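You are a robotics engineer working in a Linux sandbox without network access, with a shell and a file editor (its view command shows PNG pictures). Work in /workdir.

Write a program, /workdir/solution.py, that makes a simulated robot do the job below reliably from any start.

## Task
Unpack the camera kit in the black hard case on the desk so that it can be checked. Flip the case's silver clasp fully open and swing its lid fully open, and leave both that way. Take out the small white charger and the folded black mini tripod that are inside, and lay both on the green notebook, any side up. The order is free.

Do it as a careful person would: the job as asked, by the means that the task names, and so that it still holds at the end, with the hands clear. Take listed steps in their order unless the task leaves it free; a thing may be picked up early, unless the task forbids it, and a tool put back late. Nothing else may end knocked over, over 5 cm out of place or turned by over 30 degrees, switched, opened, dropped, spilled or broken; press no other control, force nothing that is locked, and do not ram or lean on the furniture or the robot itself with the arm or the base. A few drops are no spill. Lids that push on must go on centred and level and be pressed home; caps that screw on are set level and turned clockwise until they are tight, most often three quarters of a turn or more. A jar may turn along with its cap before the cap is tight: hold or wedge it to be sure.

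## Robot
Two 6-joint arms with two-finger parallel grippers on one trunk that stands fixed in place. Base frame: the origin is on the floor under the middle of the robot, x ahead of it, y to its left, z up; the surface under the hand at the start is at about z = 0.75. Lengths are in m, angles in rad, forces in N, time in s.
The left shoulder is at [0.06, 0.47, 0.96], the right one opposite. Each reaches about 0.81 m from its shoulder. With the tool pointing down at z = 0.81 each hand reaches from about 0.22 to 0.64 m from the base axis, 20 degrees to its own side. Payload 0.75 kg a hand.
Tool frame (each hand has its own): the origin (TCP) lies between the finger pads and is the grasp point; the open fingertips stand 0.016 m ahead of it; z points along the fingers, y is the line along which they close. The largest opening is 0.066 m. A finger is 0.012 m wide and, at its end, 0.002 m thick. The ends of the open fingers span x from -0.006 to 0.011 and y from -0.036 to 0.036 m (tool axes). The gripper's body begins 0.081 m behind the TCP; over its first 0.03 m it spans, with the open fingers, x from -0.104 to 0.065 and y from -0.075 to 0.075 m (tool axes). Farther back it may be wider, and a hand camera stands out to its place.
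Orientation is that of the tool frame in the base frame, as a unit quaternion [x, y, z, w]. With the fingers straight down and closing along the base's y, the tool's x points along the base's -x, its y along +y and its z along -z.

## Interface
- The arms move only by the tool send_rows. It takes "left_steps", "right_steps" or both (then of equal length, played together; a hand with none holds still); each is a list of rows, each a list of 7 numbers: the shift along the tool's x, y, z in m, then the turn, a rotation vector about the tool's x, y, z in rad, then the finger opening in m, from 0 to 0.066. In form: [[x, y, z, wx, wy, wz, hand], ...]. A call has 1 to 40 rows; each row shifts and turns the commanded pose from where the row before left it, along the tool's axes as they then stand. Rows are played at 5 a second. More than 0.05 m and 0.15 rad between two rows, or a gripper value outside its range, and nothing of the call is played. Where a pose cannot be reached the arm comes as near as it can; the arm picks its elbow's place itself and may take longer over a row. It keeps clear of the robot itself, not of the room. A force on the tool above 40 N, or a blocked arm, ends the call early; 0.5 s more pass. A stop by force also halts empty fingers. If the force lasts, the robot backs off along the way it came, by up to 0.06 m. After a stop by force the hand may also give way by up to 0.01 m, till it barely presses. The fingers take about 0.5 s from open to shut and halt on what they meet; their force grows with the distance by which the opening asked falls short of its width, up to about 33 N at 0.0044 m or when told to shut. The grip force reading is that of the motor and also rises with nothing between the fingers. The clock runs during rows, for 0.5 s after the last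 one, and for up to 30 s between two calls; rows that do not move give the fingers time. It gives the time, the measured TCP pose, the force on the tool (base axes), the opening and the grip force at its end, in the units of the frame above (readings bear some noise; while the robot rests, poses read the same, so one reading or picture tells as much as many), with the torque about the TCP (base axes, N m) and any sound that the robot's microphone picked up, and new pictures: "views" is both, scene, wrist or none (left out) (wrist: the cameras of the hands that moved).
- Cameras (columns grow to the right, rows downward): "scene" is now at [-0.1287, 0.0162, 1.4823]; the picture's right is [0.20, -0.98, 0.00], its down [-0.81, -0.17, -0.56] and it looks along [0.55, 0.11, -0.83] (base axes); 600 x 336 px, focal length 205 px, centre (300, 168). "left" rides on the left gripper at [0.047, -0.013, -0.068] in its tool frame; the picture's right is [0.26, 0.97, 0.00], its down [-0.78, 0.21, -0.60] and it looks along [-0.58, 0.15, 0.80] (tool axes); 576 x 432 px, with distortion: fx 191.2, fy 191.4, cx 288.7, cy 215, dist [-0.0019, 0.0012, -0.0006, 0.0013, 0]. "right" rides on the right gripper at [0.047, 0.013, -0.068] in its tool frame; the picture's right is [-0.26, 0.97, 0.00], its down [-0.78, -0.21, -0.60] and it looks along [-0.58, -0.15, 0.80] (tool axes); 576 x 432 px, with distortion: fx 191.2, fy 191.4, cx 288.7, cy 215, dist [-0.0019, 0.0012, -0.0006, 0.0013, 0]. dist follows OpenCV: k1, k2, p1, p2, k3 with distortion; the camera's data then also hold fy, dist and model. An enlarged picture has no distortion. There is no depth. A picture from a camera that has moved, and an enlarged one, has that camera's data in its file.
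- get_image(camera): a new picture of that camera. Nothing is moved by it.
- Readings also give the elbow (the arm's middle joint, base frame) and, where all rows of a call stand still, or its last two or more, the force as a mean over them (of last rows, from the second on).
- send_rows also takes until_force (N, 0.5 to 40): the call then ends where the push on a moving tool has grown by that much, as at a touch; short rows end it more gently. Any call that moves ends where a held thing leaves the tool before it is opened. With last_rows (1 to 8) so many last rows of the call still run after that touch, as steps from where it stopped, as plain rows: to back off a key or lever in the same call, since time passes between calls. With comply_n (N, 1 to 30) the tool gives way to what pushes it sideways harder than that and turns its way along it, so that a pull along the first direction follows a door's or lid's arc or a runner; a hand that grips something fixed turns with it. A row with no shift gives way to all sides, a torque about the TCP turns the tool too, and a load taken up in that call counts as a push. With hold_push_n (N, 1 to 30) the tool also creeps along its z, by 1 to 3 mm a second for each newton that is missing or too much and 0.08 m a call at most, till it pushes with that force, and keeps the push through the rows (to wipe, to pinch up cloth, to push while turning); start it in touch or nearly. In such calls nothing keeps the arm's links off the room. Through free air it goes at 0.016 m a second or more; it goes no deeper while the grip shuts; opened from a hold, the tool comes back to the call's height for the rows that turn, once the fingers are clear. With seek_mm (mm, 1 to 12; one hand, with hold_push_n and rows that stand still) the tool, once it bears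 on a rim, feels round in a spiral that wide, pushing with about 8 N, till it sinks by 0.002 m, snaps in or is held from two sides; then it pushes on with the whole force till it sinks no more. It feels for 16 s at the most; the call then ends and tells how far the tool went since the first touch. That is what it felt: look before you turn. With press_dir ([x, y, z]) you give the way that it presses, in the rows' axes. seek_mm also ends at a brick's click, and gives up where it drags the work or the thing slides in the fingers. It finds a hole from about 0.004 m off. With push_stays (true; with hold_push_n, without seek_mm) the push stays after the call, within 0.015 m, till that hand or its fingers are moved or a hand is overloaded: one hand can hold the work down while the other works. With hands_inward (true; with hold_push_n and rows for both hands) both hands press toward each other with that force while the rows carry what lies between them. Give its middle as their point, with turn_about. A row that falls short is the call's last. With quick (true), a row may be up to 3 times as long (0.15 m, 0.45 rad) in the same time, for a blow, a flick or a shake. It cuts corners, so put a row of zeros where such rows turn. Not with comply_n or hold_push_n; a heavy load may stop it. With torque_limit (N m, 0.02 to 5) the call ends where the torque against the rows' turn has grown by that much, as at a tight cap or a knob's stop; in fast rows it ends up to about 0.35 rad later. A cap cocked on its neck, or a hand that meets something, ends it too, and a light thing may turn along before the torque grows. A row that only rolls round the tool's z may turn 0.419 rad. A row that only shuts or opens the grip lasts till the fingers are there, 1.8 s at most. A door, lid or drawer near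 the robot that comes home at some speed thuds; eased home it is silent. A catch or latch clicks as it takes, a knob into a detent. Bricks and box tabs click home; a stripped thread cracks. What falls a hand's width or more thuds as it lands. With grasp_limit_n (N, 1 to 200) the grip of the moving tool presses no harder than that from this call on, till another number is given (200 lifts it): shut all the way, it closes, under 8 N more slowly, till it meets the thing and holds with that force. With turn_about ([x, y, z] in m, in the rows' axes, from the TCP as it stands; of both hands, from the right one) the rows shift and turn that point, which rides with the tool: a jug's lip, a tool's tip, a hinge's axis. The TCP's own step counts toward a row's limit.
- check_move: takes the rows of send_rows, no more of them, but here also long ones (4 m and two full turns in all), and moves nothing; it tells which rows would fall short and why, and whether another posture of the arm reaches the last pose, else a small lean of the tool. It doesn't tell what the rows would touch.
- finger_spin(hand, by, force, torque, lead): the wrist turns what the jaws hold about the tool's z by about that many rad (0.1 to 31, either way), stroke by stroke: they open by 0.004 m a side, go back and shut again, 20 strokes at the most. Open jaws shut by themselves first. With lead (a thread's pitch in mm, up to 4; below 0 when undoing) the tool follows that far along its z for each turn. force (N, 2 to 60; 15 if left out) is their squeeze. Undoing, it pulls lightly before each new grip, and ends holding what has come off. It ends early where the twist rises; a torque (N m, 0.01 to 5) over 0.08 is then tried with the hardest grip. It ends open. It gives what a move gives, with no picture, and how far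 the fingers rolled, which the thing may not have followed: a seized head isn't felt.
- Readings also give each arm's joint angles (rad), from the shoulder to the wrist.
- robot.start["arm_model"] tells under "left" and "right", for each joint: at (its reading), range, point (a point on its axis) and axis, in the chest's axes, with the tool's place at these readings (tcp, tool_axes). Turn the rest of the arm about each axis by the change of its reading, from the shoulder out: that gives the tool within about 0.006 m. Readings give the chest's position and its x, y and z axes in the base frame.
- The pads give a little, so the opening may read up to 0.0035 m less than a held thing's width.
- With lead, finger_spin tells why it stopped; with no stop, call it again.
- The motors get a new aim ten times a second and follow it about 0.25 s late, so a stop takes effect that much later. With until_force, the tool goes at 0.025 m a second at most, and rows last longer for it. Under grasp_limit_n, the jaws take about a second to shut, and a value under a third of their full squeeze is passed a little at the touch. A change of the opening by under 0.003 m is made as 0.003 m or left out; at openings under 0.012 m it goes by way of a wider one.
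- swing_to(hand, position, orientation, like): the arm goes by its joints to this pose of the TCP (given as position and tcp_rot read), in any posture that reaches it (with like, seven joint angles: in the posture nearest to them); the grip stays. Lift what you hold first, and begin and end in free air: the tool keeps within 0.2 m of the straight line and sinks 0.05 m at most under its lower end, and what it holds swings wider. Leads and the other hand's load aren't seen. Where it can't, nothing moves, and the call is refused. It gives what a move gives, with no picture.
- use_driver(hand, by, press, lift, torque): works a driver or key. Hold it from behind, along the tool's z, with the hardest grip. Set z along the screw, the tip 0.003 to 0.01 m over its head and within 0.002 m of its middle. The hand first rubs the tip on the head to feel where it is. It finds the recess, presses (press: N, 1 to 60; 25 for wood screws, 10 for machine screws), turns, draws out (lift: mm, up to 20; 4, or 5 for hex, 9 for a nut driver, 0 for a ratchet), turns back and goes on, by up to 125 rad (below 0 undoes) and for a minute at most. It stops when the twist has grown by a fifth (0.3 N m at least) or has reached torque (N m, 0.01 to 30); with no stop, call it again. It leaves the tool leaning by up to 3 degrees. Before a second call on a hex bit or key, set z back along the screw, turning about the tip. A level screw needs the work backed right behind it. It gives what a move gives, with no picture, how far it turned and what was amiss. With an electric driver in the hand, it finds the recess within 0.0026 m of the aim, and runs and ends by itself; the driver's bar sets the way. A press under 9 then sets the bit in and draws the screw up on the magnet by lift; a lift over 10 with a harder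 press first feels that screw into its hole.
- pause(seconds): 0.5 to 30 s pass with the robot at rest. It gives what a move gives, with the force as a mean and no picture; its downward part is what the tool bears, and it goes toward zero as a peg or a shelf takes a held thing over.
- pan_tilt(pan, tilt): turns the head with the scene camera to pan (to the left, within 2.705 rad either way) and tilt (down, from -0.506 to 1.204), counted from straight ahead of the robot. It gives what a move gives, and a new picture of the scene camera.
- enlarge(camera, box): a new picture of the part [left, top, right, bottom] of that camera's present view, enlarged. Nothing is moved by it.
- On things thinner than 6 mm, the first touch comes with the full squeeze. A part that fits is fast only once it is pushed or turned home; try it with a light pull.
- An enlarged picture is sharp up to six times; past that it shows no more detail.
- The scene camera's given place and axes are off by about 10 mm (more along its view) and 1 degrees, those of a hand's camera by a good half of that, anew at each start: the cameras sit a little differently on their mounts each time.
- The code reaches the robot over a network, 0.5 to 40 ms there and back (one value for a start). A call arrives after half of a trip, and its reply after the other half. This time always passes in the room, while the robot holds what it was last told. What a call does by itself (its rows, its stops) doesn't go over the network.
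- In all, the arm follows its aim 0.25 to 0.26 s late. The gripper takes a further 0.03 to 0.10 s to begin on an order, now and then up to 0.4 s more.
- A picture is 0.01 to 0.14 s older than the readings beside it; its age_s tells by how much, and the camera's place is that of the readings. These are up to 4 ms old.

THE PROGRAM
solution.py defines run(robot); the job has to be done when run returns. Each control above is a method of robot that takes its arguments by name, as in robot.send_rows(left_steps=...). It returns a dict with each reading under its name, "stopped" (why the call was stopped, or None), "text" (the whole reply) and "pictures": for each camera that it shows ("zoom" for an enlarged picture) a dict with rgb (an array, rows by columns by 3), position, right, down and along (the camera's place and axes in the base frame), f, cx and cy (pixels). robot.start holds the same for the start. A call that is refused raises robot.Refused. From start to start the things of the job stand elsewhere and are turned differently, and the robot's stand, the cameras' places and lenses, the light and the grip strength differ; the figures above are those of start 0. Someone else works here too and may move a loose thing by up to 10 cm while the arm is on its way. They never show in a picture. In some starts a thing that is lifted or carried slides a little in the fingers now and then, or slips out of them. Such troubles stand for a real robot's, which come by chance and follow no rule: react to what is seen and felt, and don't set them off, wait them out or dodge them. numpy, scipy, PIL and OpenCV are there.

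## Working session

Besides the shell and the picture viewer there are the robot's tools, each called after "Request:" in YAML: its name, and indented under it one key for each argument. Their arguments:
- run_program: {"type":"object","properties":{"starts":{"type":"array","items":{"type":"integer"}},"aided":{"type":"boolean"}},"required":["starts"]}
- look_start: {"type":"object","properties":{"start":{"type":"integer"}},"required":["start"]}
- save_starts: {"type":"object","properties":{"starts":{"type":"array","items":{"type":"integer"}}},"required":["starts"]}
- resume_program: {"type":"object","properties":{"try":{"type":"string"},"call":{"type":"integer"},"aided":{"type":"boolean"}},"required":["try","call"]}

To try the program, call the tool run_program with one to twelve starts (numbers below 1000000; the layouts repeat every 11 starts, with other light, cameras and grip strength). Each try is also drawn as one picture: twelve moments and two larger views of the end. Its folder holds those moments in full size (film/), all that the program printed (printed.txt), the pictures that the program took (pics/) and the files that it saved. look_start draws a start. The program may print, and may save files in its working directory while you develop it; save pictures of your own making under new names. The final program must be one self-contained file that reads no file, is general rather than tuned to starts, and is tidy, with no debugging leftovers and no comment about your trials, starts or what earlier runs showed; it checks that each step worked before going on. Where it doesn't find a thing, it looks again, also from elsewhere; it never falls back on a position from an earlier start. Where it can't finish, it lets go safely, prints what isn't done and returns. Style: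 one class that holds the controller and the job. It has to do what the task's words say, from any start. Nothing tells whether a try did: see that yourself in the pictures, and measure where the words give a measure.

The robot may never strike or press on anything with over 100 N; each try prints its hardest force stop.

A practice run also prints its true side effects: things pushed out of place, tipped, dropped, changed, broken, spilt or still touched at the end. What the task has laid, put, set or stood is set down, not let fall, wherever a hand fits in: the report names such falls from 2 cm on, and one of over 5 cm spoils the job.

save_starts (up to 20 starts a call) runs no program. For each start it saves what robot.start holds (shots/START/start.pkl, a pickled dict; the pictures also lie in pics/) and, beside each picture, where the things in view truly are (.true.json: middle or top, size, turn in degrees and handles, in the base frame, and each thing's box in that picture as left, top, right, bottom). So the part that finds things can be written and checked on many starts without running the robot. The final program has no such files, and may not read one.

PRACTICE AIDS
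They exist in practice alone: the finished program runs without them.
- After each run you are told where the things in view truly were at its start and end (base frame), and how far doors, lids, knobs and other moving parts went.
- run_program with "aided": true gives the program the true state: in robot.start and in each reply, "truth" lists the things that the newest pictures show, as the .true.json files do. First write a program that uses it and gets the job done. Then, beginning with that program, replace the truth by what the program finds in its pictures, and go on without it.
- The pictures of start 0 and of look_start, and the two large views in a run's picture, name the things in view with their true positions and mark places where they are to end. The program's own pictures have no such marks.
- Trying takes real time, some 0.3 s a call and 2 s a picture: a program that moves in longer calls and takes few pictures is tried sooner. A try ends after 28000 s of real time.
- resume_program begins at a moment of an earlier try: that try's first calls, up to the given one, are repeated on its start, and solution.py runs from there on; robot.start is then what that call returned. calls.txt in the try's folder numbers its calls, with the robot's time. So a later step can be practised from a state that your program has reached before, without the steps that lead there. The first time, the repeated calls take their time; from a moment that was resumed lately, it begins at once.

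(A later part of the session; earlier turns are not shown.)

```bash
            pixels = self.project(picture, points.reshape(len(points), size + 1, 3))
            return pixels[:, 0], normals, 100 * (pixels[:, 1:] - pixels[:, :1])

        best = -np.inf, np.zeros(size), doubt, 0.0
        pixels, normals, slopes = linearise(np.zeros(size))
        if len(pixels) < 20:
            return best[1:]
        few = slice(None, None, len(pixels) // 80 + 1)
        draws = 1.2 * np.random.default_rng(0).normal(size=(5000, size))
        tried = pixels[few] + np.einsum("pji,tj->tpi", slopes[few], draws)
        smooth = cv2.GaussianBlur(image, (0, 0), 2.0)
        rise = self.sample(smooth, tried + 3 * normals[few]) - self.sample(smooth, tried - 3 * normals[few])
        for z in draws[np.argsort(-np.clip(rise, -0.05, 0.2).mean(1))[:4]]:
            for reach in (3, 2, 2) if name == "tripod" else (8, 6, 4, 3, 2):
                pixels, normals, slopes = linearise(z)
                if len(pixels) < 20:
                    break
                distance, height = self.edges(image, pixels, normals, reach)
                across, trust = np.einsum("pi,pji->pj", normals, slopes), np.clip(height / 0.1, 0, 1)
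                step = np.zeros(size)
                for _ in range(5):
                    weight = 0.25 * trust / (1 + ((distance - across @ step) / (0.3 * reach)) ** 2) ** 2
                    sureness = across.T @ (across * weight[:, None]) + np.eye(size)
                    step = np.linalg.solve(sureness, across.T @ (weight * distance) - z)
                z = z + step
            else:
                share = np.mean(trust * (np.abs(distance - across @ step) < 1.3))
                if share - 0.003 * z @ z > best[0]:
                    best = share - 0.003 * z @ z, root @ z, root @ np.linalg.inv(sureness) @ root.T, share
        return best[1:]

    def match(self, picture, name, xs, ys, level):
        """How well a loose thing's outline fits at each point of a level grid, and at which yaw."""
        above = {"position": 2 * Z, "right": X, "down": Y, "along": -Z, "f": 4000, "cx": 400, "cy": 400,
                 "free": np.ones((800, 800))}
        points, normals = self.outline(above, self.thing_parts(name))
        few = np.linspace(0, len(points), 36, endpoint=False).astype(int)
        span = 0.01 if name == "notebook" else 0.005
        pairs = points[few, :2] + np.array([-span, span])[:, None, None] * normals[few]
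        cell = xs[1] - xs[0]
        pad = int(np.linalg.norm(pairs, axis=2).max() / cell) + 2
        wide = [line[0] + cell * np.arange(-pad, len(line) + pad) for line in (xs, ys)]
        image, seen = (self.top_view(picture, layer, *wide, DESK + level + 0.7 * SIZE[name][2])
                       for layer in (self.evidence(picture, name), picture["free"]))
        image[seen < 1] = np.nan
        yaws = np.radians(np.arange(0, 360 if name == "tripod" else 180, 7.5))
        scores = np.zeros((len(yaws), len(xs), len(ys)), np.float32)
        for score, yaw in zip(scores, yaws):
            for ends in zip(*np.rint(pairs @ turn(Z * yaw)[:2, :2].T / cell).astype(int) + pad):
                inner, outer = (image[i:i + len(xs), j:j + len(ys)] for i, j in ends)
                rise = np.clip((outer - inner) / 0.15, -1, 1)
                score += np.where(np.isnan(rise), 0, rise)
        return scores.max(0) / len(few), yaws[scores.argmax(0)]

    # ---------------------------------------------------------------- finding

    def calibrate(self, hand):
        """Find how the camera sits on its hand from where it sees the open fingers."""
        picture = dict(self.robot.get_image(camera=hand)["pictures"][hand])
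        place, axes = self.reading(hand)
        mount = {key: axes.T @ picture[key] for key in ("right", "down", "along")}
        mount["position"] = axes.T @ (picture["position"] - place)
        picture.update(mount)
        opening = self.state[hand + "_opening"]
        roots = [np.vstack([finger[4:], longer[4:]])
                 for finger, longer in zip(self.fingers(opening, 0.028), self.fingers(opening, 0.05))]
        picture["free"] = self.free_pixels(picture, roots)
        offset, _, share = self.fit(picture, "fingers", lambda x: [part - x for part in self.fingers(opening, 0.04)],
                                    np.eye(3) * 0.0045 ** 2)
        mount["position"] = mount["position"] + offset
        self.mount[hand] = mount
        return share > 0.6

    def aim_head(self, pan):
        self.state = self.robot.pan_tilt(pan=pan, tilt=0.95)
        self.scene = self.state["pictures"]["scene"]

    def search_case(self):
        """The spot where a colourless dark patch of the case's size has most coloured desk around it."""
        xs, ys = np.arange(0.08, 0.8, 0.005), np.arange(-0.5, 0.7, 0.005)
        rgb = self.top_view(self.scene, self.scene["rgb"], xs, ys, DESK + TOP / 2)
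        light = rgb.mean(2)
        plain = (np.abs(rgb[..., 0] - rgb[..., 1]) < 0.25 * light + 3) & (light > 0) & (light < 2 * np.median(light))
        inner, ring, outer = (cv2.boxFilter(plain.astype(np.float32), -1, (n, n), normalize=False) for n in (31, 41, 49))
        score = inner / 31 ** 2 - (outer - ring) / (49 ** 2 - 41 ** 2)
        row, column = np.unravel_index(score.argmax(), score.shape)
        return np.array([xs[row], ys[column], 0, 0])

    def track_case(self, case, lid, spread, swing):
        """Fit the case's spot and its lid's angle near a guess in enlarged head pictures; returns whether it fits."""
        before = self.case, self.lid
        self.case, self.lid = case, lid
        for span, doubt in ((0.45, [spread, spread, 12 * spread, 0.012, swing]),
                            (0.3, [0.003, 0.003, 0.03, 0.015, swing / 4])):
            middle, foot = put([[0, 0.03 * (lid > 60), 0.06 + 0.06 * (lid > 15)], [0, 0, 0]], self.case)
            picture = self.head_view(middle, span + 0.1 * (lid > 15))
            ray = (middle - picture["position"]) / np.linalg.norm(middle - picture["position"])

            def shape(x):
                return [(part - foot) @ turn(Z * x[2]).T + foot + x[3] * ray + [*x[:2], 0]
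                        for part in self.case_parts(self.lid + x[4])]

            x, _, share = self.fit(picture, "case", shape, np.diag(doubt) ** 2)
            if share < 0.48:
                self.case, self.lid = before
                return False
            self.case, self.lid = self.case + [*x[:3], 0], self.lid + x[4]
        return True

    def find_case(self):
        """Find the case, shut or open, near where it was, else anywhere on the desk, turning the head if need be."""
        lids = [(0, 0.1), (LID_OPEN, 8)][::1 if self.lid < 60 else -1]
        if self.case is not None and any(self.track_case(self.case, lid, 0.008, swing) for lid, swing in lids):
            return
        for pan in (0.0, 0.35, -0.35):
            self.aim_head(pan)
            guess = self.search_case()
            for (lid, swing), back in product(lids, (0, 0.04, 0.08)):
                if self.track_case(guess - [0, back, 0, 0], lid, 0.02, swing):
                    return
        raise RuntimeError("the case is not to be seen")

    def register(self, hand, slid=0.001):
        """Correct the hand's pose by its camera's view of the case, which may have slid so far.

        Returns the picture and whether the case fitted.
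        """
        picture = self.hand_view(hand)
        place, axes = self.pose(hand)
        before, before_axes = self.sighted[hand]
        change = np.linalg.norm(rotvec(axes @ before_axes.T)) + np.linalg.norm(place - before)
        drift = min(change, 0.7) * np.array([0.009] * 3 + [0.06] * 3) + [slid, slid, 0.001, 0.005, 0.005, 5 * slid]
        parts = self.case_parts(self.lid)
        x, doubt, share = self.fit(picture, "case", lambda x: [(part - place - x[:3]) @ turn(x[3:]) + place
                                                               for part in parts],
                                   self.doubt[hand] + np.diag(drift ** 2))
        if share < 0.5:
            return picture, False
        self.shift[hand], self.twist[hand] = self.shift[hand] + x[:3], turn(x[3:]) @ self.twist[hand]
        self.doubt[hand], self.sighted[hand] = doubt, self.pose(hand)
        picture.update({key: turn(x[3:]) @ picture[key] for key in ("right", "down", "along")})
        picture["position"] = place + x[:3] + turn(x[3:]) @ (picture["position"] - place)
        return picture, True

    def sight(self, hand, tips, axes):
        """Register a hand from viewpoints by the case; returns whether the case fitted from any of them."""
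        slid = 0.008
        for tip in tips:
            self.move(hand, [self.at_case(tip, axes)])
            if self.register(hand, slid)[1]:
                slid = 0.001
        return slid < 0.008

    def measure_clasp(self):
        """Read the clasp's angle off the slope of its plate's edges in an enlarged head picture."""
        picture = self.head_view(put(PIVOT, self.case), 0.24)
        image = self.evidence(picture, "clasp")
        edges = np.array([[(side * width, -0.003, z) for side in (-1, 1) for z in np.linspace(0.006, 0.022, 9)]
                          for width in (0.0118, 0.0142)])
        slips = np.array([[(x, y, 0)] for x in np.linspace(-0.004, 0.004, 17) for y in (-0.003, 0, 0.003)])
        angles, scores = np.arange(0, 111, 2), []
        for angle in angles:
            points = put(edges[:, None] @ spin(X, angle).T + PIVOT + slips, self.case)
            inner, outer = self.sample(image, self.project(picture, points))
            scores.append(np.sqrt(np.maximum(outer - inner, 0)).mean(1).max())
        self.clasp = angles[np.argmax(scores)] if max(scores) > 0.2 else 0

    def notice(self, picture, name, around, reach=0.14):
        """Look for a loose thing within reach of a spot, or in the case if that is None; notes it if it is there."""
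        inside = around is None
        if inside:
            around, reach = self.case, 0.09
            free = 1 - self.free_pixels(picture, [put(self.slab(HALF, CORNER, [(RIM, 0.009)]), self.case)])
        else:
            free = self.free_pixels(picture, self.case_parts(self.lid))
        picture = {**picture, "free": picture["free"] * free}
        xs, ys = (middle + np.arange(-reach, reach, 0.0025) for middle in around[:2])
        scores, yaws = self.match(picture, name, xs, ys, FLOOR if inside else around[3])
        if inside:
            spots = np.stack(np.broadcast_arrays(xs[:, None], ys[None], yaws), -1)
            scores[outside(local(self.footprint(name, spots), self.case), HALF).max(-1) > 0.002] = 0
        parts, best, found = self.thing_parts(name), 0.25, None
        for _ in range(3):
            row, column = np.unravel_index(scores.argmax(), scores.shape)
            coarse, spot = scores[row, column], np.array([xs[row], ys[column], yaws[row, column], 0])
            if coarse < max(best, 0.35):
                break
            scores[np.hypot(xs[:, None] - xs[row], ys - ys[column]) < SIZE[name][0]] = 0
            if name in ITEMS:
                spot[3] = self.level_at(spot)
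            for quarter in range(2 if name == "charger" else 1):
                guess = spot + [0, 0, quarter * np.pi / 2, 0]
                x, _, share = self.fit(picture, name, lambda x: [put(part, guess + [*x, 0]) for part in parts],
                                       np.diag([0.004, 0.004, 0.08]) ** 2)
                if share * coarse > best:
                    best, found = share * coarse, guess + [*x, 0]
        if found is not None:
            self.spot[name] = found
        return found is not None

    def find_notebook(self):
        """Find the notebook near where it was, else anywhere in reach, turning the head if need be."""
        guesses = [np.array([0.38, y, 0, 0]) for y in (-0.2, 0.3)]
        for pan in (None, -0.35, 0.35):
            if pan is not None:
                self.aim_head(pan)
            for guess in [self.spot["notebook"]] * ("notebook" in self.spot) + guesses if "notebook" in self.spot else guesses:
                if self.notice(self.head_view(put([0, 0, 0], guess), 0.5), "notebook", guess, 0.26):
                    return
        raise RuntimeError("the notebook is not to be seen")

    def map_desk(self):
        """A function that tells how far points are from all but bare desk top."""
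        picture = self.head_view(np.array([0.35, 0, DESK]), 0.5)
        xs, ys = np.arange(0.1, 0.6, 0.004), np.arange(-0.4, 0.4, 0.004)
        red, green, _ = np.moveaxis(self.top_view(picture, picture["rgb"], xs, ys, DESK), 2, 0)
        wood = red > 1.12 * green + 3
        bare = cv2.medianBlur((wood & (red > 0.62 * np.median(red[wood]))).astype(np.uint8), 3)
        room = distance_transform_edt(np.pad(bare[1:-1, 1:-1], 1)) * 0.004
        return lambda points: self.sample(room, (points[..., 1::-1] - [ys[0], xs[0]]) / 0.004)

    def hunt(self, name):
        """Look for an item with a hand's camera: in the case and around it, then around where it was last."""
        for around in [self.case] + [self.spot[name]] * (name in self.spot) if name in self.spot else [self.case]:
            hand = max(HANDS, key=lambda hand: self.spare(hand, around))
            self.park(HANDS[hand == "left"])
            for offset in ([0.01, -0.01, 0.21], [-0.04, 0.02, 0.17], [0.08, 0, 0.2]):
                pose = np.array([*around[:2], DESK]) + offset, DOWN
                if not self.reaches(hand, [pose]):
                    continue
                self.move(hand, [pose])
                picture, fitted = self.register(hand, slid=0.008)
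                if fitted and self.notice(picture, name, None) or self.notice(picture, name, around, 0.2):
                    return
        raise RuntimeError(f"the {name} is not to be seen")

    # ---------------------------------------------------------- clasp and lid

    def clasp_attitude(self):
        """The steepest attitude in which the right hand reaches the clasp."""
        for tilt in (30, 40, 50):
            axes = spin(X, tilt) @ DOWN
            if self.reaches("right", [self.at_case(PIVOT + offset, axes) for offset in ([0.02, -0.02, 0.1], 0.02 * Y)]):
                return axes
        raise RuntimeError("the clasp is out of reach")

    def sight_clasp(self, axes):
        """Register the right hand over the clasp and shut its fingers."""
        self.set_grip("right", WIDE)
        fitted = self.sight("right", PIVOT + [[-0.01, -0.04, 0.1], [0.015, -0.035, 0.075]], axes)
        self.set_grip("right", 0)
        return fitted

    def press_clasp(self, axes):
        """Go in behind the freed clasp's hook and press the clasp down on its stop."""
        self.move("right", [self.at_case(PIVOT + [0, -0.007, 0.04], axes)])
        path = PIVOT + [[0, -0.008, 0.02], [0, -0.013, 0.01], [0, -0.018, 0], [0, -0.019, -0.013]]
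        self.stroke("right", [self.at_case(tip, axes) for tip in path], step=0.004)

    def leave_clasp(self, axes):
        self.stroke("right", [self.at_case(PIVOT + tip, axes) for tip in ([0, -0.018, 0.025], [0, -0.04, 0.06])])

    def open_clasp(self, attempt):
        """Press on the clasp's top, draw it outward until it snaps free, then fold it down."""
        axes = self.clasp_attitude()
        if self.clasp < 30:
            if not self.sight_clasp(axes):
                raise RuntimeError("the right hand does not see the case")
            top = PIVOT + [0, -0.0065, 0.028]
            self.move("right", [self.at_case(top + 0.012 * Z, axes)])
            path = top - min(0.009 + 0.002 * attempt, 0.015) * Z + [[0, 0, 0], [0, -0.008, -0.004], [0, -0.018, -0.008]]
            self.stroke("right", [self.at_case(tip, axes) for tip in path], step=0.003)
            self.stroke("right", [self.at_case(top + [0, -0.02, 0.02], axes)])
            self.clasp = CLASP_OPEN / 2
        if not self.sight_clasp(axes):
            raise RuntimeError("the right hand does not see the case")
        self.press_clasp(axes)
        self.leave_clasp(axes)
        self.clasp = CLASP_OPEN

    def lift_lid(self, angle, push):
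        """Put the right hand's lower finger under the lid's lip and raise it along its arc."""
        axes = spin(X, 60) @ DOWN
        under = np.array([0, -HALF[1], RIM - 0.005])
        middle = axes @ Y * WIDE / 2
        if not self.sight("right", under + middle + [[0.01, -0.04, 0.04], [0, -0.035, 0.004]], axes):
            raise RuntimeError("the right hand does not see the case")
        self.move("right", [self.at_case(under + middle + [0, -0.016, 0.001], axes)])
        arc = [self.at_case(HINGE + middle + spin(X, -a) @ (under - HINGE + push * Y), axes)
               for a in np.linspace(0, angle, 12)]
        self.stroke("right", arc[:1], step=0.004)
        self.stroke("right", arc[1:])

    def fork(self, angle, back=0.0):
        """The left hand's pose with the lid's near side between its open fingers, or drawn back from it."""
        lid = spin(X, -angle)
        along = lid @ spin(Z, np.interp(angle, [45, 110], [25, 70])) @ X
        tip = HINGE + lid @ [0.028 - HALF[0], -0.135, (TOP - RIM) / 2]
        return self.at_case(tip - back * along, frame(along, lid @ Z))

    def sweep(self, start, end):
        return [self.fork(angle) for angle in np.linspace(start, end, int((end - start) / 5) + 2)]

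    def open_lid(self, attempt):
        """The right hand lifts the lid; the left one takes it over and swings it open while the right holds the case."""
        if not self.sight("left", [[0, 0, 0.2], [-0.03, 0, 0.16]], DOWN):
            raise RuntimeError("the left hand does not see the case")
        self.park("left")
        self.lift_lid(33, push=0.001 + 0.002 * attempt)
        if not self.track_case(self.case, 28, 0.008, 8) or self.lid < 20:
            raise RuntimeError("the lid did not come up")
        place, axes = self.fork(self.lid, back=0.085)
        self.move("left", [(place + [0, 0.06, 0.13], axes), (place, axes)])
        self.stroke("left", [self.fork(self.lid)], step=0.012)
        self.stroke("left", self.sweep(self.lid, 52), step=0.01)
        place, axes = self.pose("right")
        self.stroke("right", [(place - 0.08 * turn(Z * self.case[2]) @ Y, axes)], step=0.035)
        self.stroke("left", self.sweep(52, 72), step=0.01)
        self.lid = 66
        axes = self.clasp_attitude()
        self.sight_clasp(axes)
        self.press_clasp(axes)
        self.stroke("left", self.sweep(72, min(119 + 3 * attempt, 125)))
        self.lid = LID_OPEN
        self.stroke("left", [self.fork(LID_OPEN), self.fork(LID_OPEN, back=0.1)], step=0.012)
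        self.leave_clasp(axes)

    # ------------------------------------------------------------------ items

    @staticmethod
    def grasp_pose(name, spot, grasp, lean=0.0, back=0.0):
        """The tool pose for a grasp of an item at a spot, leaning along the jaws' travel and drawn back from it."""
        axes = turn(Z * (spot[2] + grasp["quarter"] * np.pi / 2)) @ DOWN @ spin(X, lean) @ spin(Y, grasp["pitch"])
        middle = put([grasp["slide"], 0, SIZE[name][2] / 2], spot)
        return middle + axes @ ((grasp["bite"] - back) * Z - TIP), axes

    def plan_grasp(self, hand, name):
        """The grasp in reach that leaves the fingers most room, with a liking for upright ones and the present attitude."""
        spot, (length, width, height) = self.spot[name], SIZE[name]
        rod, inside, now = name == "tripod", self.in_case(spot), self.pose(hand)[1]
        options = []
        for quarter, lean, pitch, slide, gap in product(
                (0, 2) if rod else range(4), range(-18, 19, 6) if rod else (0,), range(-16, 17, 8),
                (0, 0.012) if rod else (0,), (0.004, 0.007, 0.011, 0.015)):
            opening = min(2 * ((length if quarter % 2 else width) + gap), WIDE)
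            # On the charger's ends one finger stands between the pins, where it cannot go as deep.
            bite = 0.002 if quarter % 2 else height / 2 - 0.004 - opening / 2 * abs(np.sin(np.radians(lean)))
            grasp = dict(quarter=quarter, lean=lean, pitch=pitch, slide=slide, bite=bite, opening=opening)
            place, axes = self.grasp_pose(name, spot, grasp, lean)
            room = min(self.clearance(self.skin(opening) @ axes.T + place, name, inside), gap)
            cost = 1e-4 * (abs(lean) + abs(pitch)) + 0.1 * slide + 0.002 * np.linalg.norm(rotvec(axes @ now.T))
            options.append((room + 0.4 * bite - cost, grasp))
        for _, grasp in sorted(options, key=lambda option: -option[0]):
            if self.reaches(hand, [self.grasp_pose(name, spot, grasp, grasp["lean"], back) for back in (0.13, -0.01)]):
                return grasp
        return None

    def plan_rest(self, hand, name, grasp, desk):
        """The best spot in reach for a held item: on the notebook, else on bare desk in the other hand's reach."""
        book, now = self.spot["notebook"], self.pose(hand)
        spots = np.array(list(product(np.arange(0.2, 0.56, 0.01), np.arange(-0.5, 0.5, 0.01),
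                                      np.radians(np.arange(0, 360, 15)), [0.0])))
        spots = spots[self.spare(hand, spots) > 0]
        on_book = self.room_on_notebook(name, spots)
        spots[on_book > 0, 3] = SIZE["notebook"][2]
        feet = self.footprint(name, spots)
        relay = np.minimum(desk(feet).min(-1), self.spare(HANDS[hand == "left"], spots) + 0.025)
        rooms = np.array([np.where(on_book > 0, on_book, relay), self.spare(hand, spots) + 0.012,
                          self.clearance(feet, name, False) - 0.004])
        heading = np.arctan2(-now[1][0, 1], now[1][1, 1]) - grasp["quarter"] * np.pi / 2
        cost = np.exp(-rooms / 0.012).sum(0) + 0.02 * (1 - np.cos(spots[:, 2] - heading)) + 10 * (on_book <= 0)
        cost += 0.2 * np.linalg.norm(spots[:, :2] - now[0][:2], axis=1)
        if not self.laid - {name}:
            cost += 8 * (on_book > 0) * np.maximum(0.045 - np.linalg.norm(spots[:, :2] - book[:2], axis=1), 0)
        cost[rooms.min(0) < 0.012] = np.inf
        for index in np.argsort(cost)[:min(np.isfinite(cost).sum(), 4000)]:
            place, axes = self.grasp_pose(name, spots[index], grasp)
            if (self.clearance(self.skin(0.05) @ axes.T + place, name, False) > 0.006
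                    and self.reaches(hand, [(place + CARRY * Z, axes), (place - 0.01 * Z, axes)])):
                return spots[index]
        raise RuntimeError(f"there is no room for the {name}")

    def holds(self, hand):
        return self.grip[hand] == 0 and self.state[hand + "_opening"] > 0.012

    def pick(self, hand, name):
        """Look at an item twice on the way down to it, and shut the fingers on it."""
        grasp = self.plan_grasp(hand, name)
        for back, slid in ((0.17, 0.008), (0.11, 0.001)):
            if grasp is None:
                break
            pose = self.grasp_pose(name, self.spot[name], grasp, grasp["lean"], back)
            if back > 0.13 and not self.reaches(hand, [pose]):
                continue
            self.move(hand, [pose])
            self.set_grip(hand, WIDE)
            picture, fitted = self.register(hand, slid)
            inside = self.in_case(self.spot[name])
            if inside and not fitted or not self.notice(picture, name, None if inside else self.spot[name]):
                raise RuntimeError(f"the {hand} hand does not see the {name}")
            for other in set(ITEMS) - self.in_sight - {name}:
                self.notice(picture, other, None)
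            grasp = self.plan_grasp(hand, name)
        if grasp is None:
            raise RuntimeError(f"the {name} is out of reach")
        self.set_grip(hand, grasp["opening"])
        poses = [self.grasp_pose(name, self.spot[name], grasp, grasp["lean"], back) for back in (0.1, 0.025, 0)]
        self.move(hand, poses[:2], step=0.012)
        self.stroke(hand, poses[2:], step=0.005)
        self.laid.discard(name)
        self.set_grip(hand, 0)
        self.held = hand, name, grasp
        if not self.holds(hand):
            raise RuntimeError(f"the fingers missed the {name}")
        return grasp

    def set_down(self, spot):
        """Lower the held item onto a spot until it presses lightly, open the fingers and rise."""
        hand, name, grasp = self.held
        place, axes = self.grasp_pose(name, spot, grasp)
        self.move(hand, [(place + 0.02 * Z, axes)], step=0.012)
        self.stroke(hand, [(place - 0.005 * Z, axes)], step=0.004)
        if not self.holds(hand):
            raise RuntimeError(f"the {name} slipped out")
        self.set_grip(hand, min(self.state[hand + "_opening"] + 0.014, WIDE))
        self.held, self.spot[name] = None, spot
        self.stroke(hand, [self.grasp_pose(name, spot, grasp, back=back) for back in (0.03, 0.11)], step=0.012)

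    def unpack(self, name):
        """Take an item from where it is to the notebook, or to where the other hand can take it on."""
        desk = self.map_desk()
        if name not in self.in_sight:
            self.hunt(name)
        hand = max(HANDS, key=lambda hand: self.spare(hand, self.spot["notebook"]))
        if self.spare(hand, self.spot[name]) < (0.02 if self.in_case(self.spot[name]) else -0.04):
            hand = HANDS[hand == "left"]
        self.park(HANDS[hand == "left"])
        grasp = self.pick(hand, name)
        if abs(grasp["lean"]) > 6 and self.in_case(self.spot[name]):
            # A grasp along a wall is shallow, so it only serves to bring the item to the middle.
            self.set_down(np.array([*self.case[:2], self.spot[name][2], FLOOR]))
            grasp = self.pick(hand, name)
        place, axes = self.grasp_pose(name, self.spot[name], grasp, grasp["lean"], back=0.03)
        self.stroke(hand, [(place, axes)], step=0.006)
        place, axes = self.grasp_pose(name, self.spot[name], grasp)
        self.move(hand, [(place + CARRY * Z, axes)], step=0.015)
        for _ in range(3):
            rest = self.plan_rest(hand, name, grasp, desk)
            place, axes = self.grasp_pose(name, rest, grasp)
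            self.move(hand, [(place + CARRY * Z, axes)], step=0.02)
            if not self.holds(hand):
                raise RuntimeError(f"the {name} slipped out")
            if not self.check_notebook(hand):
                break
        self.set_down(rest)
        if rest[3] > 0:
            self.laid.add(name)

    def check_notebook(self, hand):
        """Look again at the notebook and at what is on it; returns whether it is not where it was thought to be."""
        before, picture = self.spot["notebook"], self.hand_view(hand)
        if not self.notice(picture, "notebook", before):
            return False
        moved = self.spot["notebook"][:2] - before[:2]
        for other in self.laid:
            self.spot[other] = self.spot[other] + [*moved, 0, 0]
            self.notice(picture, other, self.spot[other], 0.06)
        return np.linalg.norm(moved) > 0.005 or abs(np.sin(self.spot["notebook"][2] - before[2])) > 0.1

    # -------------------------------------------------------------------- job

    def let_go(self):
        """Put back what is held, draw both hands clear and drop the correction of their poses."""
        if self.held:
            hand, name, grasp = self.held
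            if self.holds(hand):
                place, axes = self.grasp_pose(name, self.spot[name], grasp)
                if np.linalg.norm((place - self.pose(hand)[0])[:2]) > 0.03:
                    self.move(hand, [(self.pose(hand)[0] * [1, 1, 0] + (place[2] + CARRY) * Z, self.pose(hand)[1]),
                                     (place + CARRY * Z, axes)], step=0.02)
                self.set_down(self.spot[name])
            else:
                self.spot[name] = np.array([*self.pose(hand)[0][:2], 0, 0])
            self.held = None
        for hand in set(HANDS) - self.parked:
            place, axes = self.pose(hand)
            pose = place - 0.09 * axes[:, 2], axes
            if place[2] < 1.03 and self.reaches(hand, [pose]):
                self.stroke(hand, [pose], step=0.015)
            self.forget(hand)

    def inspect(self):
        """With both hands clear, look at everything and note what is left to do."""
        for hand in HANDS:
            self.park(hand)
        self.find_case()
        self.measure_clasp()
        self.find_notebook()
        self.in_sight = {name for name in ITEMS if name in self.spot and not (
            self.in_case(self.spot[name]) and self.spot[name][3] == FLOOR) and self.notice(
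            self.head_view(put([0, 0, 0], self.spot[name]), 0.32), name, self.spot[name])}
        self.laid = {name for name in self.laid if name not in self.in_sight
                     or self.room_on_notebook(name, self.spot[name]) > 0.002}
        done = {"clasp": self.clasp >= CLASP_OPEN - 12, "lid": self.lid >= LID_OPEN - 7,
                **{name: name in self.laid & self.in_sight for name in ITEMS}}
        self.undone = [step for step in done if not done[step]]

    def work(self):
        for hand in HANDS:
            self.park(hand)
            self.calibrate(hand)
        tries = {"clasp": 0, "lid": 0, "charger": 0, "tripod": 0}
        limit = {"clasp": 5, "lid": 4, "charger": 8, "tripod": 8}
        while True:
            self.inspect()
            ready = {"clasp": True, "lid": self.clasp > 60 and self.lid < 15, **dict.fromkeys(ITEMS, self.lid > 100)}
            step = next((step for step in self.undone if ready[step] and tries[step] < limit[step]), None)
            if step is None:
                return
            try:
                if step in ITEMS:
                    self.unpack(step)
                elif step == "clasp":
                    self.open_clasp(tries[step])
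                else:
                    self.open_lid(tries[step])
            except (RuntimeError, self.robot.Refused) as trouble:
                print(f"{step}: {trouble}")
                self.let_go()
            tries[step] += 1

    def run(self):
        try:
            self.work()
        except (RuntimeError, self.robot.Refused) as trouble:
            print(f"giving up: {trouble}")
        print("not done: " + ", ".join(self.undone) if self.undone else "done")


def run(robot):
    Unpacker(robot).run()
EOF
cat > src/dev.py <<'EOF'


import pickle, sys, traceback
np.set_printoptions(suppress=True, linewidth=200, precision=1)
LOG = open('log.txt', 'w')


def log(*a):
    print(*a, file=LOG, flush=True)


class Dev(Unpacker):
    n = 0
    keep = []

    def tell(self, what):
        if 'truth' not in self.robot.start:
            log('##', what, 't', self.state['time'])
            return
        r = self.robot.enlarge(camera='scene', box=[0, 0, 600, 336])
        t = {t['name']: t for t in r.get('truth', [])}
        log('##', what, 't', self.state['time'], [(k[-7:], v.get('now'), v['centre'], v.get('yaw'), v.get('tilt')) for k, v in t.items() if 'case' in k or 'char' in k or 'mini' in k or 'note' in k])
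        return t

    def draw(self, picture, parts, name):
        im = (255 * (picture['rgb'] / 255) ** 0.7).astype(np.uint8)
        pts, nor = self.outline(picture, parts)
        for u, v in self.project(picture, pts):
            cv2.circle(im, (int(round(u)), int(round(v))), 0, (0, 255, 255), -1)
        Dev.n += 1
        cv2.putText(im, f'{Dev.n} {name}', (4, 28), 0, 0.5, (255, 255, 0))
        cv2.imwrite(f'v{Dev.n:03d}.jpg', im[..., ::-1])

    def fit(self, picture, name, shape, doubt):
        x, d, share = super().fit(picture, name, shape, doubt)
        who = sys._getframe(1).f_code.co_name
        if who == 'notice':
            self.out.append('%.2f' % share)
        else:
            log(f'  v{Dev.n+1:03d}', who, 'x', x * 1000, 'sd', np.sqrt(np.diag(d)) * 1000, 'share %.2f' % share)
            self.draw(picture, shape(x), f'{who} {share:.2f}')
        return x, d, share

    def match(self, *a):
        r = super().match(*a)
        self.out.append('m%.2f' % r[0].max())
        return r

    def notice(self, picture, name, around, reach=0.14):
        self.out = []
        self.keep.append(('notice', Dev.n + 1, picture, name, around, reach, self.case.copy(), self.lid, self.clasp, dict(self.spot)))
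        ok = super().notice(picture, name, around, reach)
        s = self.spot.get(name)
        log(f'  v{Dev.n+1:03d} notice', sys._getframe(1).f_code.co_name, name, 'inside' if around is None else '', ok and (s * [1000, 1000, 57.3, 1000]), ' '.join(self.out))
        self.draw(picture, [put(p, s) for p in self.thing_parts(name)] if ok else self.case_parts(self.lid), f'{name} {ok}')
        return ok

    def register(self, hand, slid=0.001):
        p = super().register(hand, slid)
        log('   ', hand, 'shift', self.shift[hand] * 1000, 'twist', np.degrees(rotvec(self.twist[hand])))
        return p

    def report(self, hand, poses, who):
        p, R = self.pose(hand)
        s = [l for l in self.state['text'].split('\n') if 'sound' in l or 'hear' in l]
        log('  ', who, hand, 'err', (p - poses[-1][0]) * 1000, 'F', self.state[hand + '_force'], 'open', self.state[hand + '_opening'], 'q', self.joints(hand)[[3, 5, 6]], s or '')

    def move(self, hand, poses, step=0.035):
        super().move(hand, poses, step)
        self.report(hand, poses, 'move ' + sys._getframe(1).f_code.co_name)

    def stroke(self, hand, poses, step=0.008):
        super().stroke(hand, poses, step)
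        who = sys._getframe(1).f_code.co_name
        if who != 'move':
            self.report(hand, poses, 'stroke ' + who)

    def drive(self, hand, path, rest=2):
        try:
            super().drive(hand, path, rest)
        except RuntimeError:
            log('STOP', self.state['text'][:500])
            raise
        extra = [l for l in self.state['text'].split('\n') if 'reach' in l or 'sound' in l or 'hear' in l or 'short' in l]
        if extra:
            log('TEXT', extra)

    def plan_grasp(self, hand, name):
        g = super().plan_grasp(hand, name)
        if g:
            place, axes = self.grasp_pose(name, self.spot[name], g, g['lean'])
            log('  grasp', hand, {k: round(float(v), 4) for k, v in g.items()}, 'clear %.4f' % self.clearance(self.skin(g['opening']) @ axes.T + place, name, self.in_case(self.spot[name])))
        return g

    def plan_rest(self, hand, name, grasp, desk):
        s = super().plan_rest(hand, name, grasp, desk)
        log('  rest', hand, s * [1000, 1000, 57.3, 1000], 'book %.3f desk %.3f spare %.3f %.3f' % (self.room_on_notebook(name, s), desk(self.footprint(name, s)).min(), self.spare('left', s), self.spare('right', s)))
        return s

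    def pick(self, hand, name):
        g = super().pick(hand, name)
        log('  picked', self.state[hand + '_opening'], self.state[hand + '_gripper_force'])
        self.draw(self.hand_view(hand), self.case_parts(self.lid), 'picked')
        return g

    def let_go(self):
        log('TROUBLE', traceback.format_exc()[-400:])
        super().let_go()

    def inspect(self):
        super().inspect()
        log('inspect', self.undone, 'case', self.case * [1000, 1000, 57.3, 0], 'lid %.1f' % self.lid, 'clasp', self.clasp,
            {n: round(float(self.room_on_notebook(n, self.spot[n])), 3) for n in self.in_sight})
        self.tell('inspect')

    def run(self):
        try:
            super().run()
        except Exception:
            log(traceback.format_exc())
            print(traceback.format_exc()[-400:])
        finally:
            pickle.dump(self.keep, open('data.pkl', 'wb'))


def run(robot):
    Dev(robot).run()
EOF
cat src/core.py src/dev.py > solution.py; python -c "
import pickle,solution as S
class Rb: start=pickle.load(open('shots/1/start.pkl','rb'))
u=S.Unpacker(Rb); print('ok', u.arm['left']['point'][0], u.arm['left']['range'])"; rm -f log.txt; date
```

```text
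ok [ 0.1  0.5 -0. ] [[-3.1  3.1]
 [-1.8  1.2]
 [ 0.   0. ]
 [ 0.   3.1]
 [-3.1  3.1]
 [-1.8  2.2]
 [-3.1  3.1]]
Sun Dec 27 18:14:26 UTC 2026
```

Request:
run_program:
  starts: [0]
  aided: true

```text
start 0: the program ran to its end; ended at 363 s after 252 calls; force stops 0; side effects: none; picture: runs/016_start0/film.png
truly, at the start (base frame, m): hard case clasp middle [0.36, -0.003, 0.826], turned to 0.0 degrees (shut 0.0, open 100.0); hard case lid middle [0.36, 0.099, 0.849], turned to -0.0 degrees (shut 0.0, open 115.0); notebook middle [0.327, -0.307, 0.756], turned -88.0 degrees; hard case middle [0.36, 0.096, 0.789], turned 0.0 degrees
truly, at the end (base frame, m): hard case clasp middle [0.364, -0.009, 0.808], turned to 100.0 degrees (shut 0.0, open 100.0); hard case lid middle [0.36, 0.258, 0.909], turned to 115.0 degrees (shut 0.0, open 115.0); plug charger middle [0.367, -0.301, 0.775], turned -82.0 degrees; notebook middle [0.327, -0.307, 0.756], turned -88.0 degrees; folded mini tripod middle [0.264, -0.341, 0.775], turned -81.0 degrees; front tripod leg middle [0.245, -0.286, 0.783], turned to -0.0 degrees (shut 0.0, open 55.0); rear tripod leg middle [0.258, -0.284, 0.778], turned to -0.0 degrees (shut 0.0, open 55.0); lower tripod leg middle [0.247, -0.286, 0.769], turned to -0.0 degrees (shut 0.0, open 55.0)
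truly, parts that move: hard case clasp turns from 0 (shut) to 100 (open) degrees: 0 at the start, 0 to 100 on the way, 100 at the end; hard case lid turns from 0 (shut) to 115 (open) degrees: -0 at the start, -0 to 115 on the way, 115 at the end; cable drawer slides from 0 (shut) to 312 (open) mm: 0 at the start, 0 to 0 on the way, 0 at the end; pencil drawer slides from 0 (shut) to 312 (open) mm: 0 at the start, 0 to 0 on the way, 0 at the end; front tripod leg turns from 0 (shut) to 55 (open) degrees: -0 at the start, -0 to -0 on the way, -0 at the end; rear tripod leg turns from 0 (shut) to 55 (open) degrees: -0 at the start, -0 to -0 on the way, -0 at the end; lower tripod leg turns from 0 (shut) to 55 (open) degrees: -0 at the start, -0 to 0.2 on the way, -0 at the end; top desk drawer slides from 0 (shut) to 343 (open) mm: 0 at the start, 0 to 0 on the way, 0 at the end
done
```

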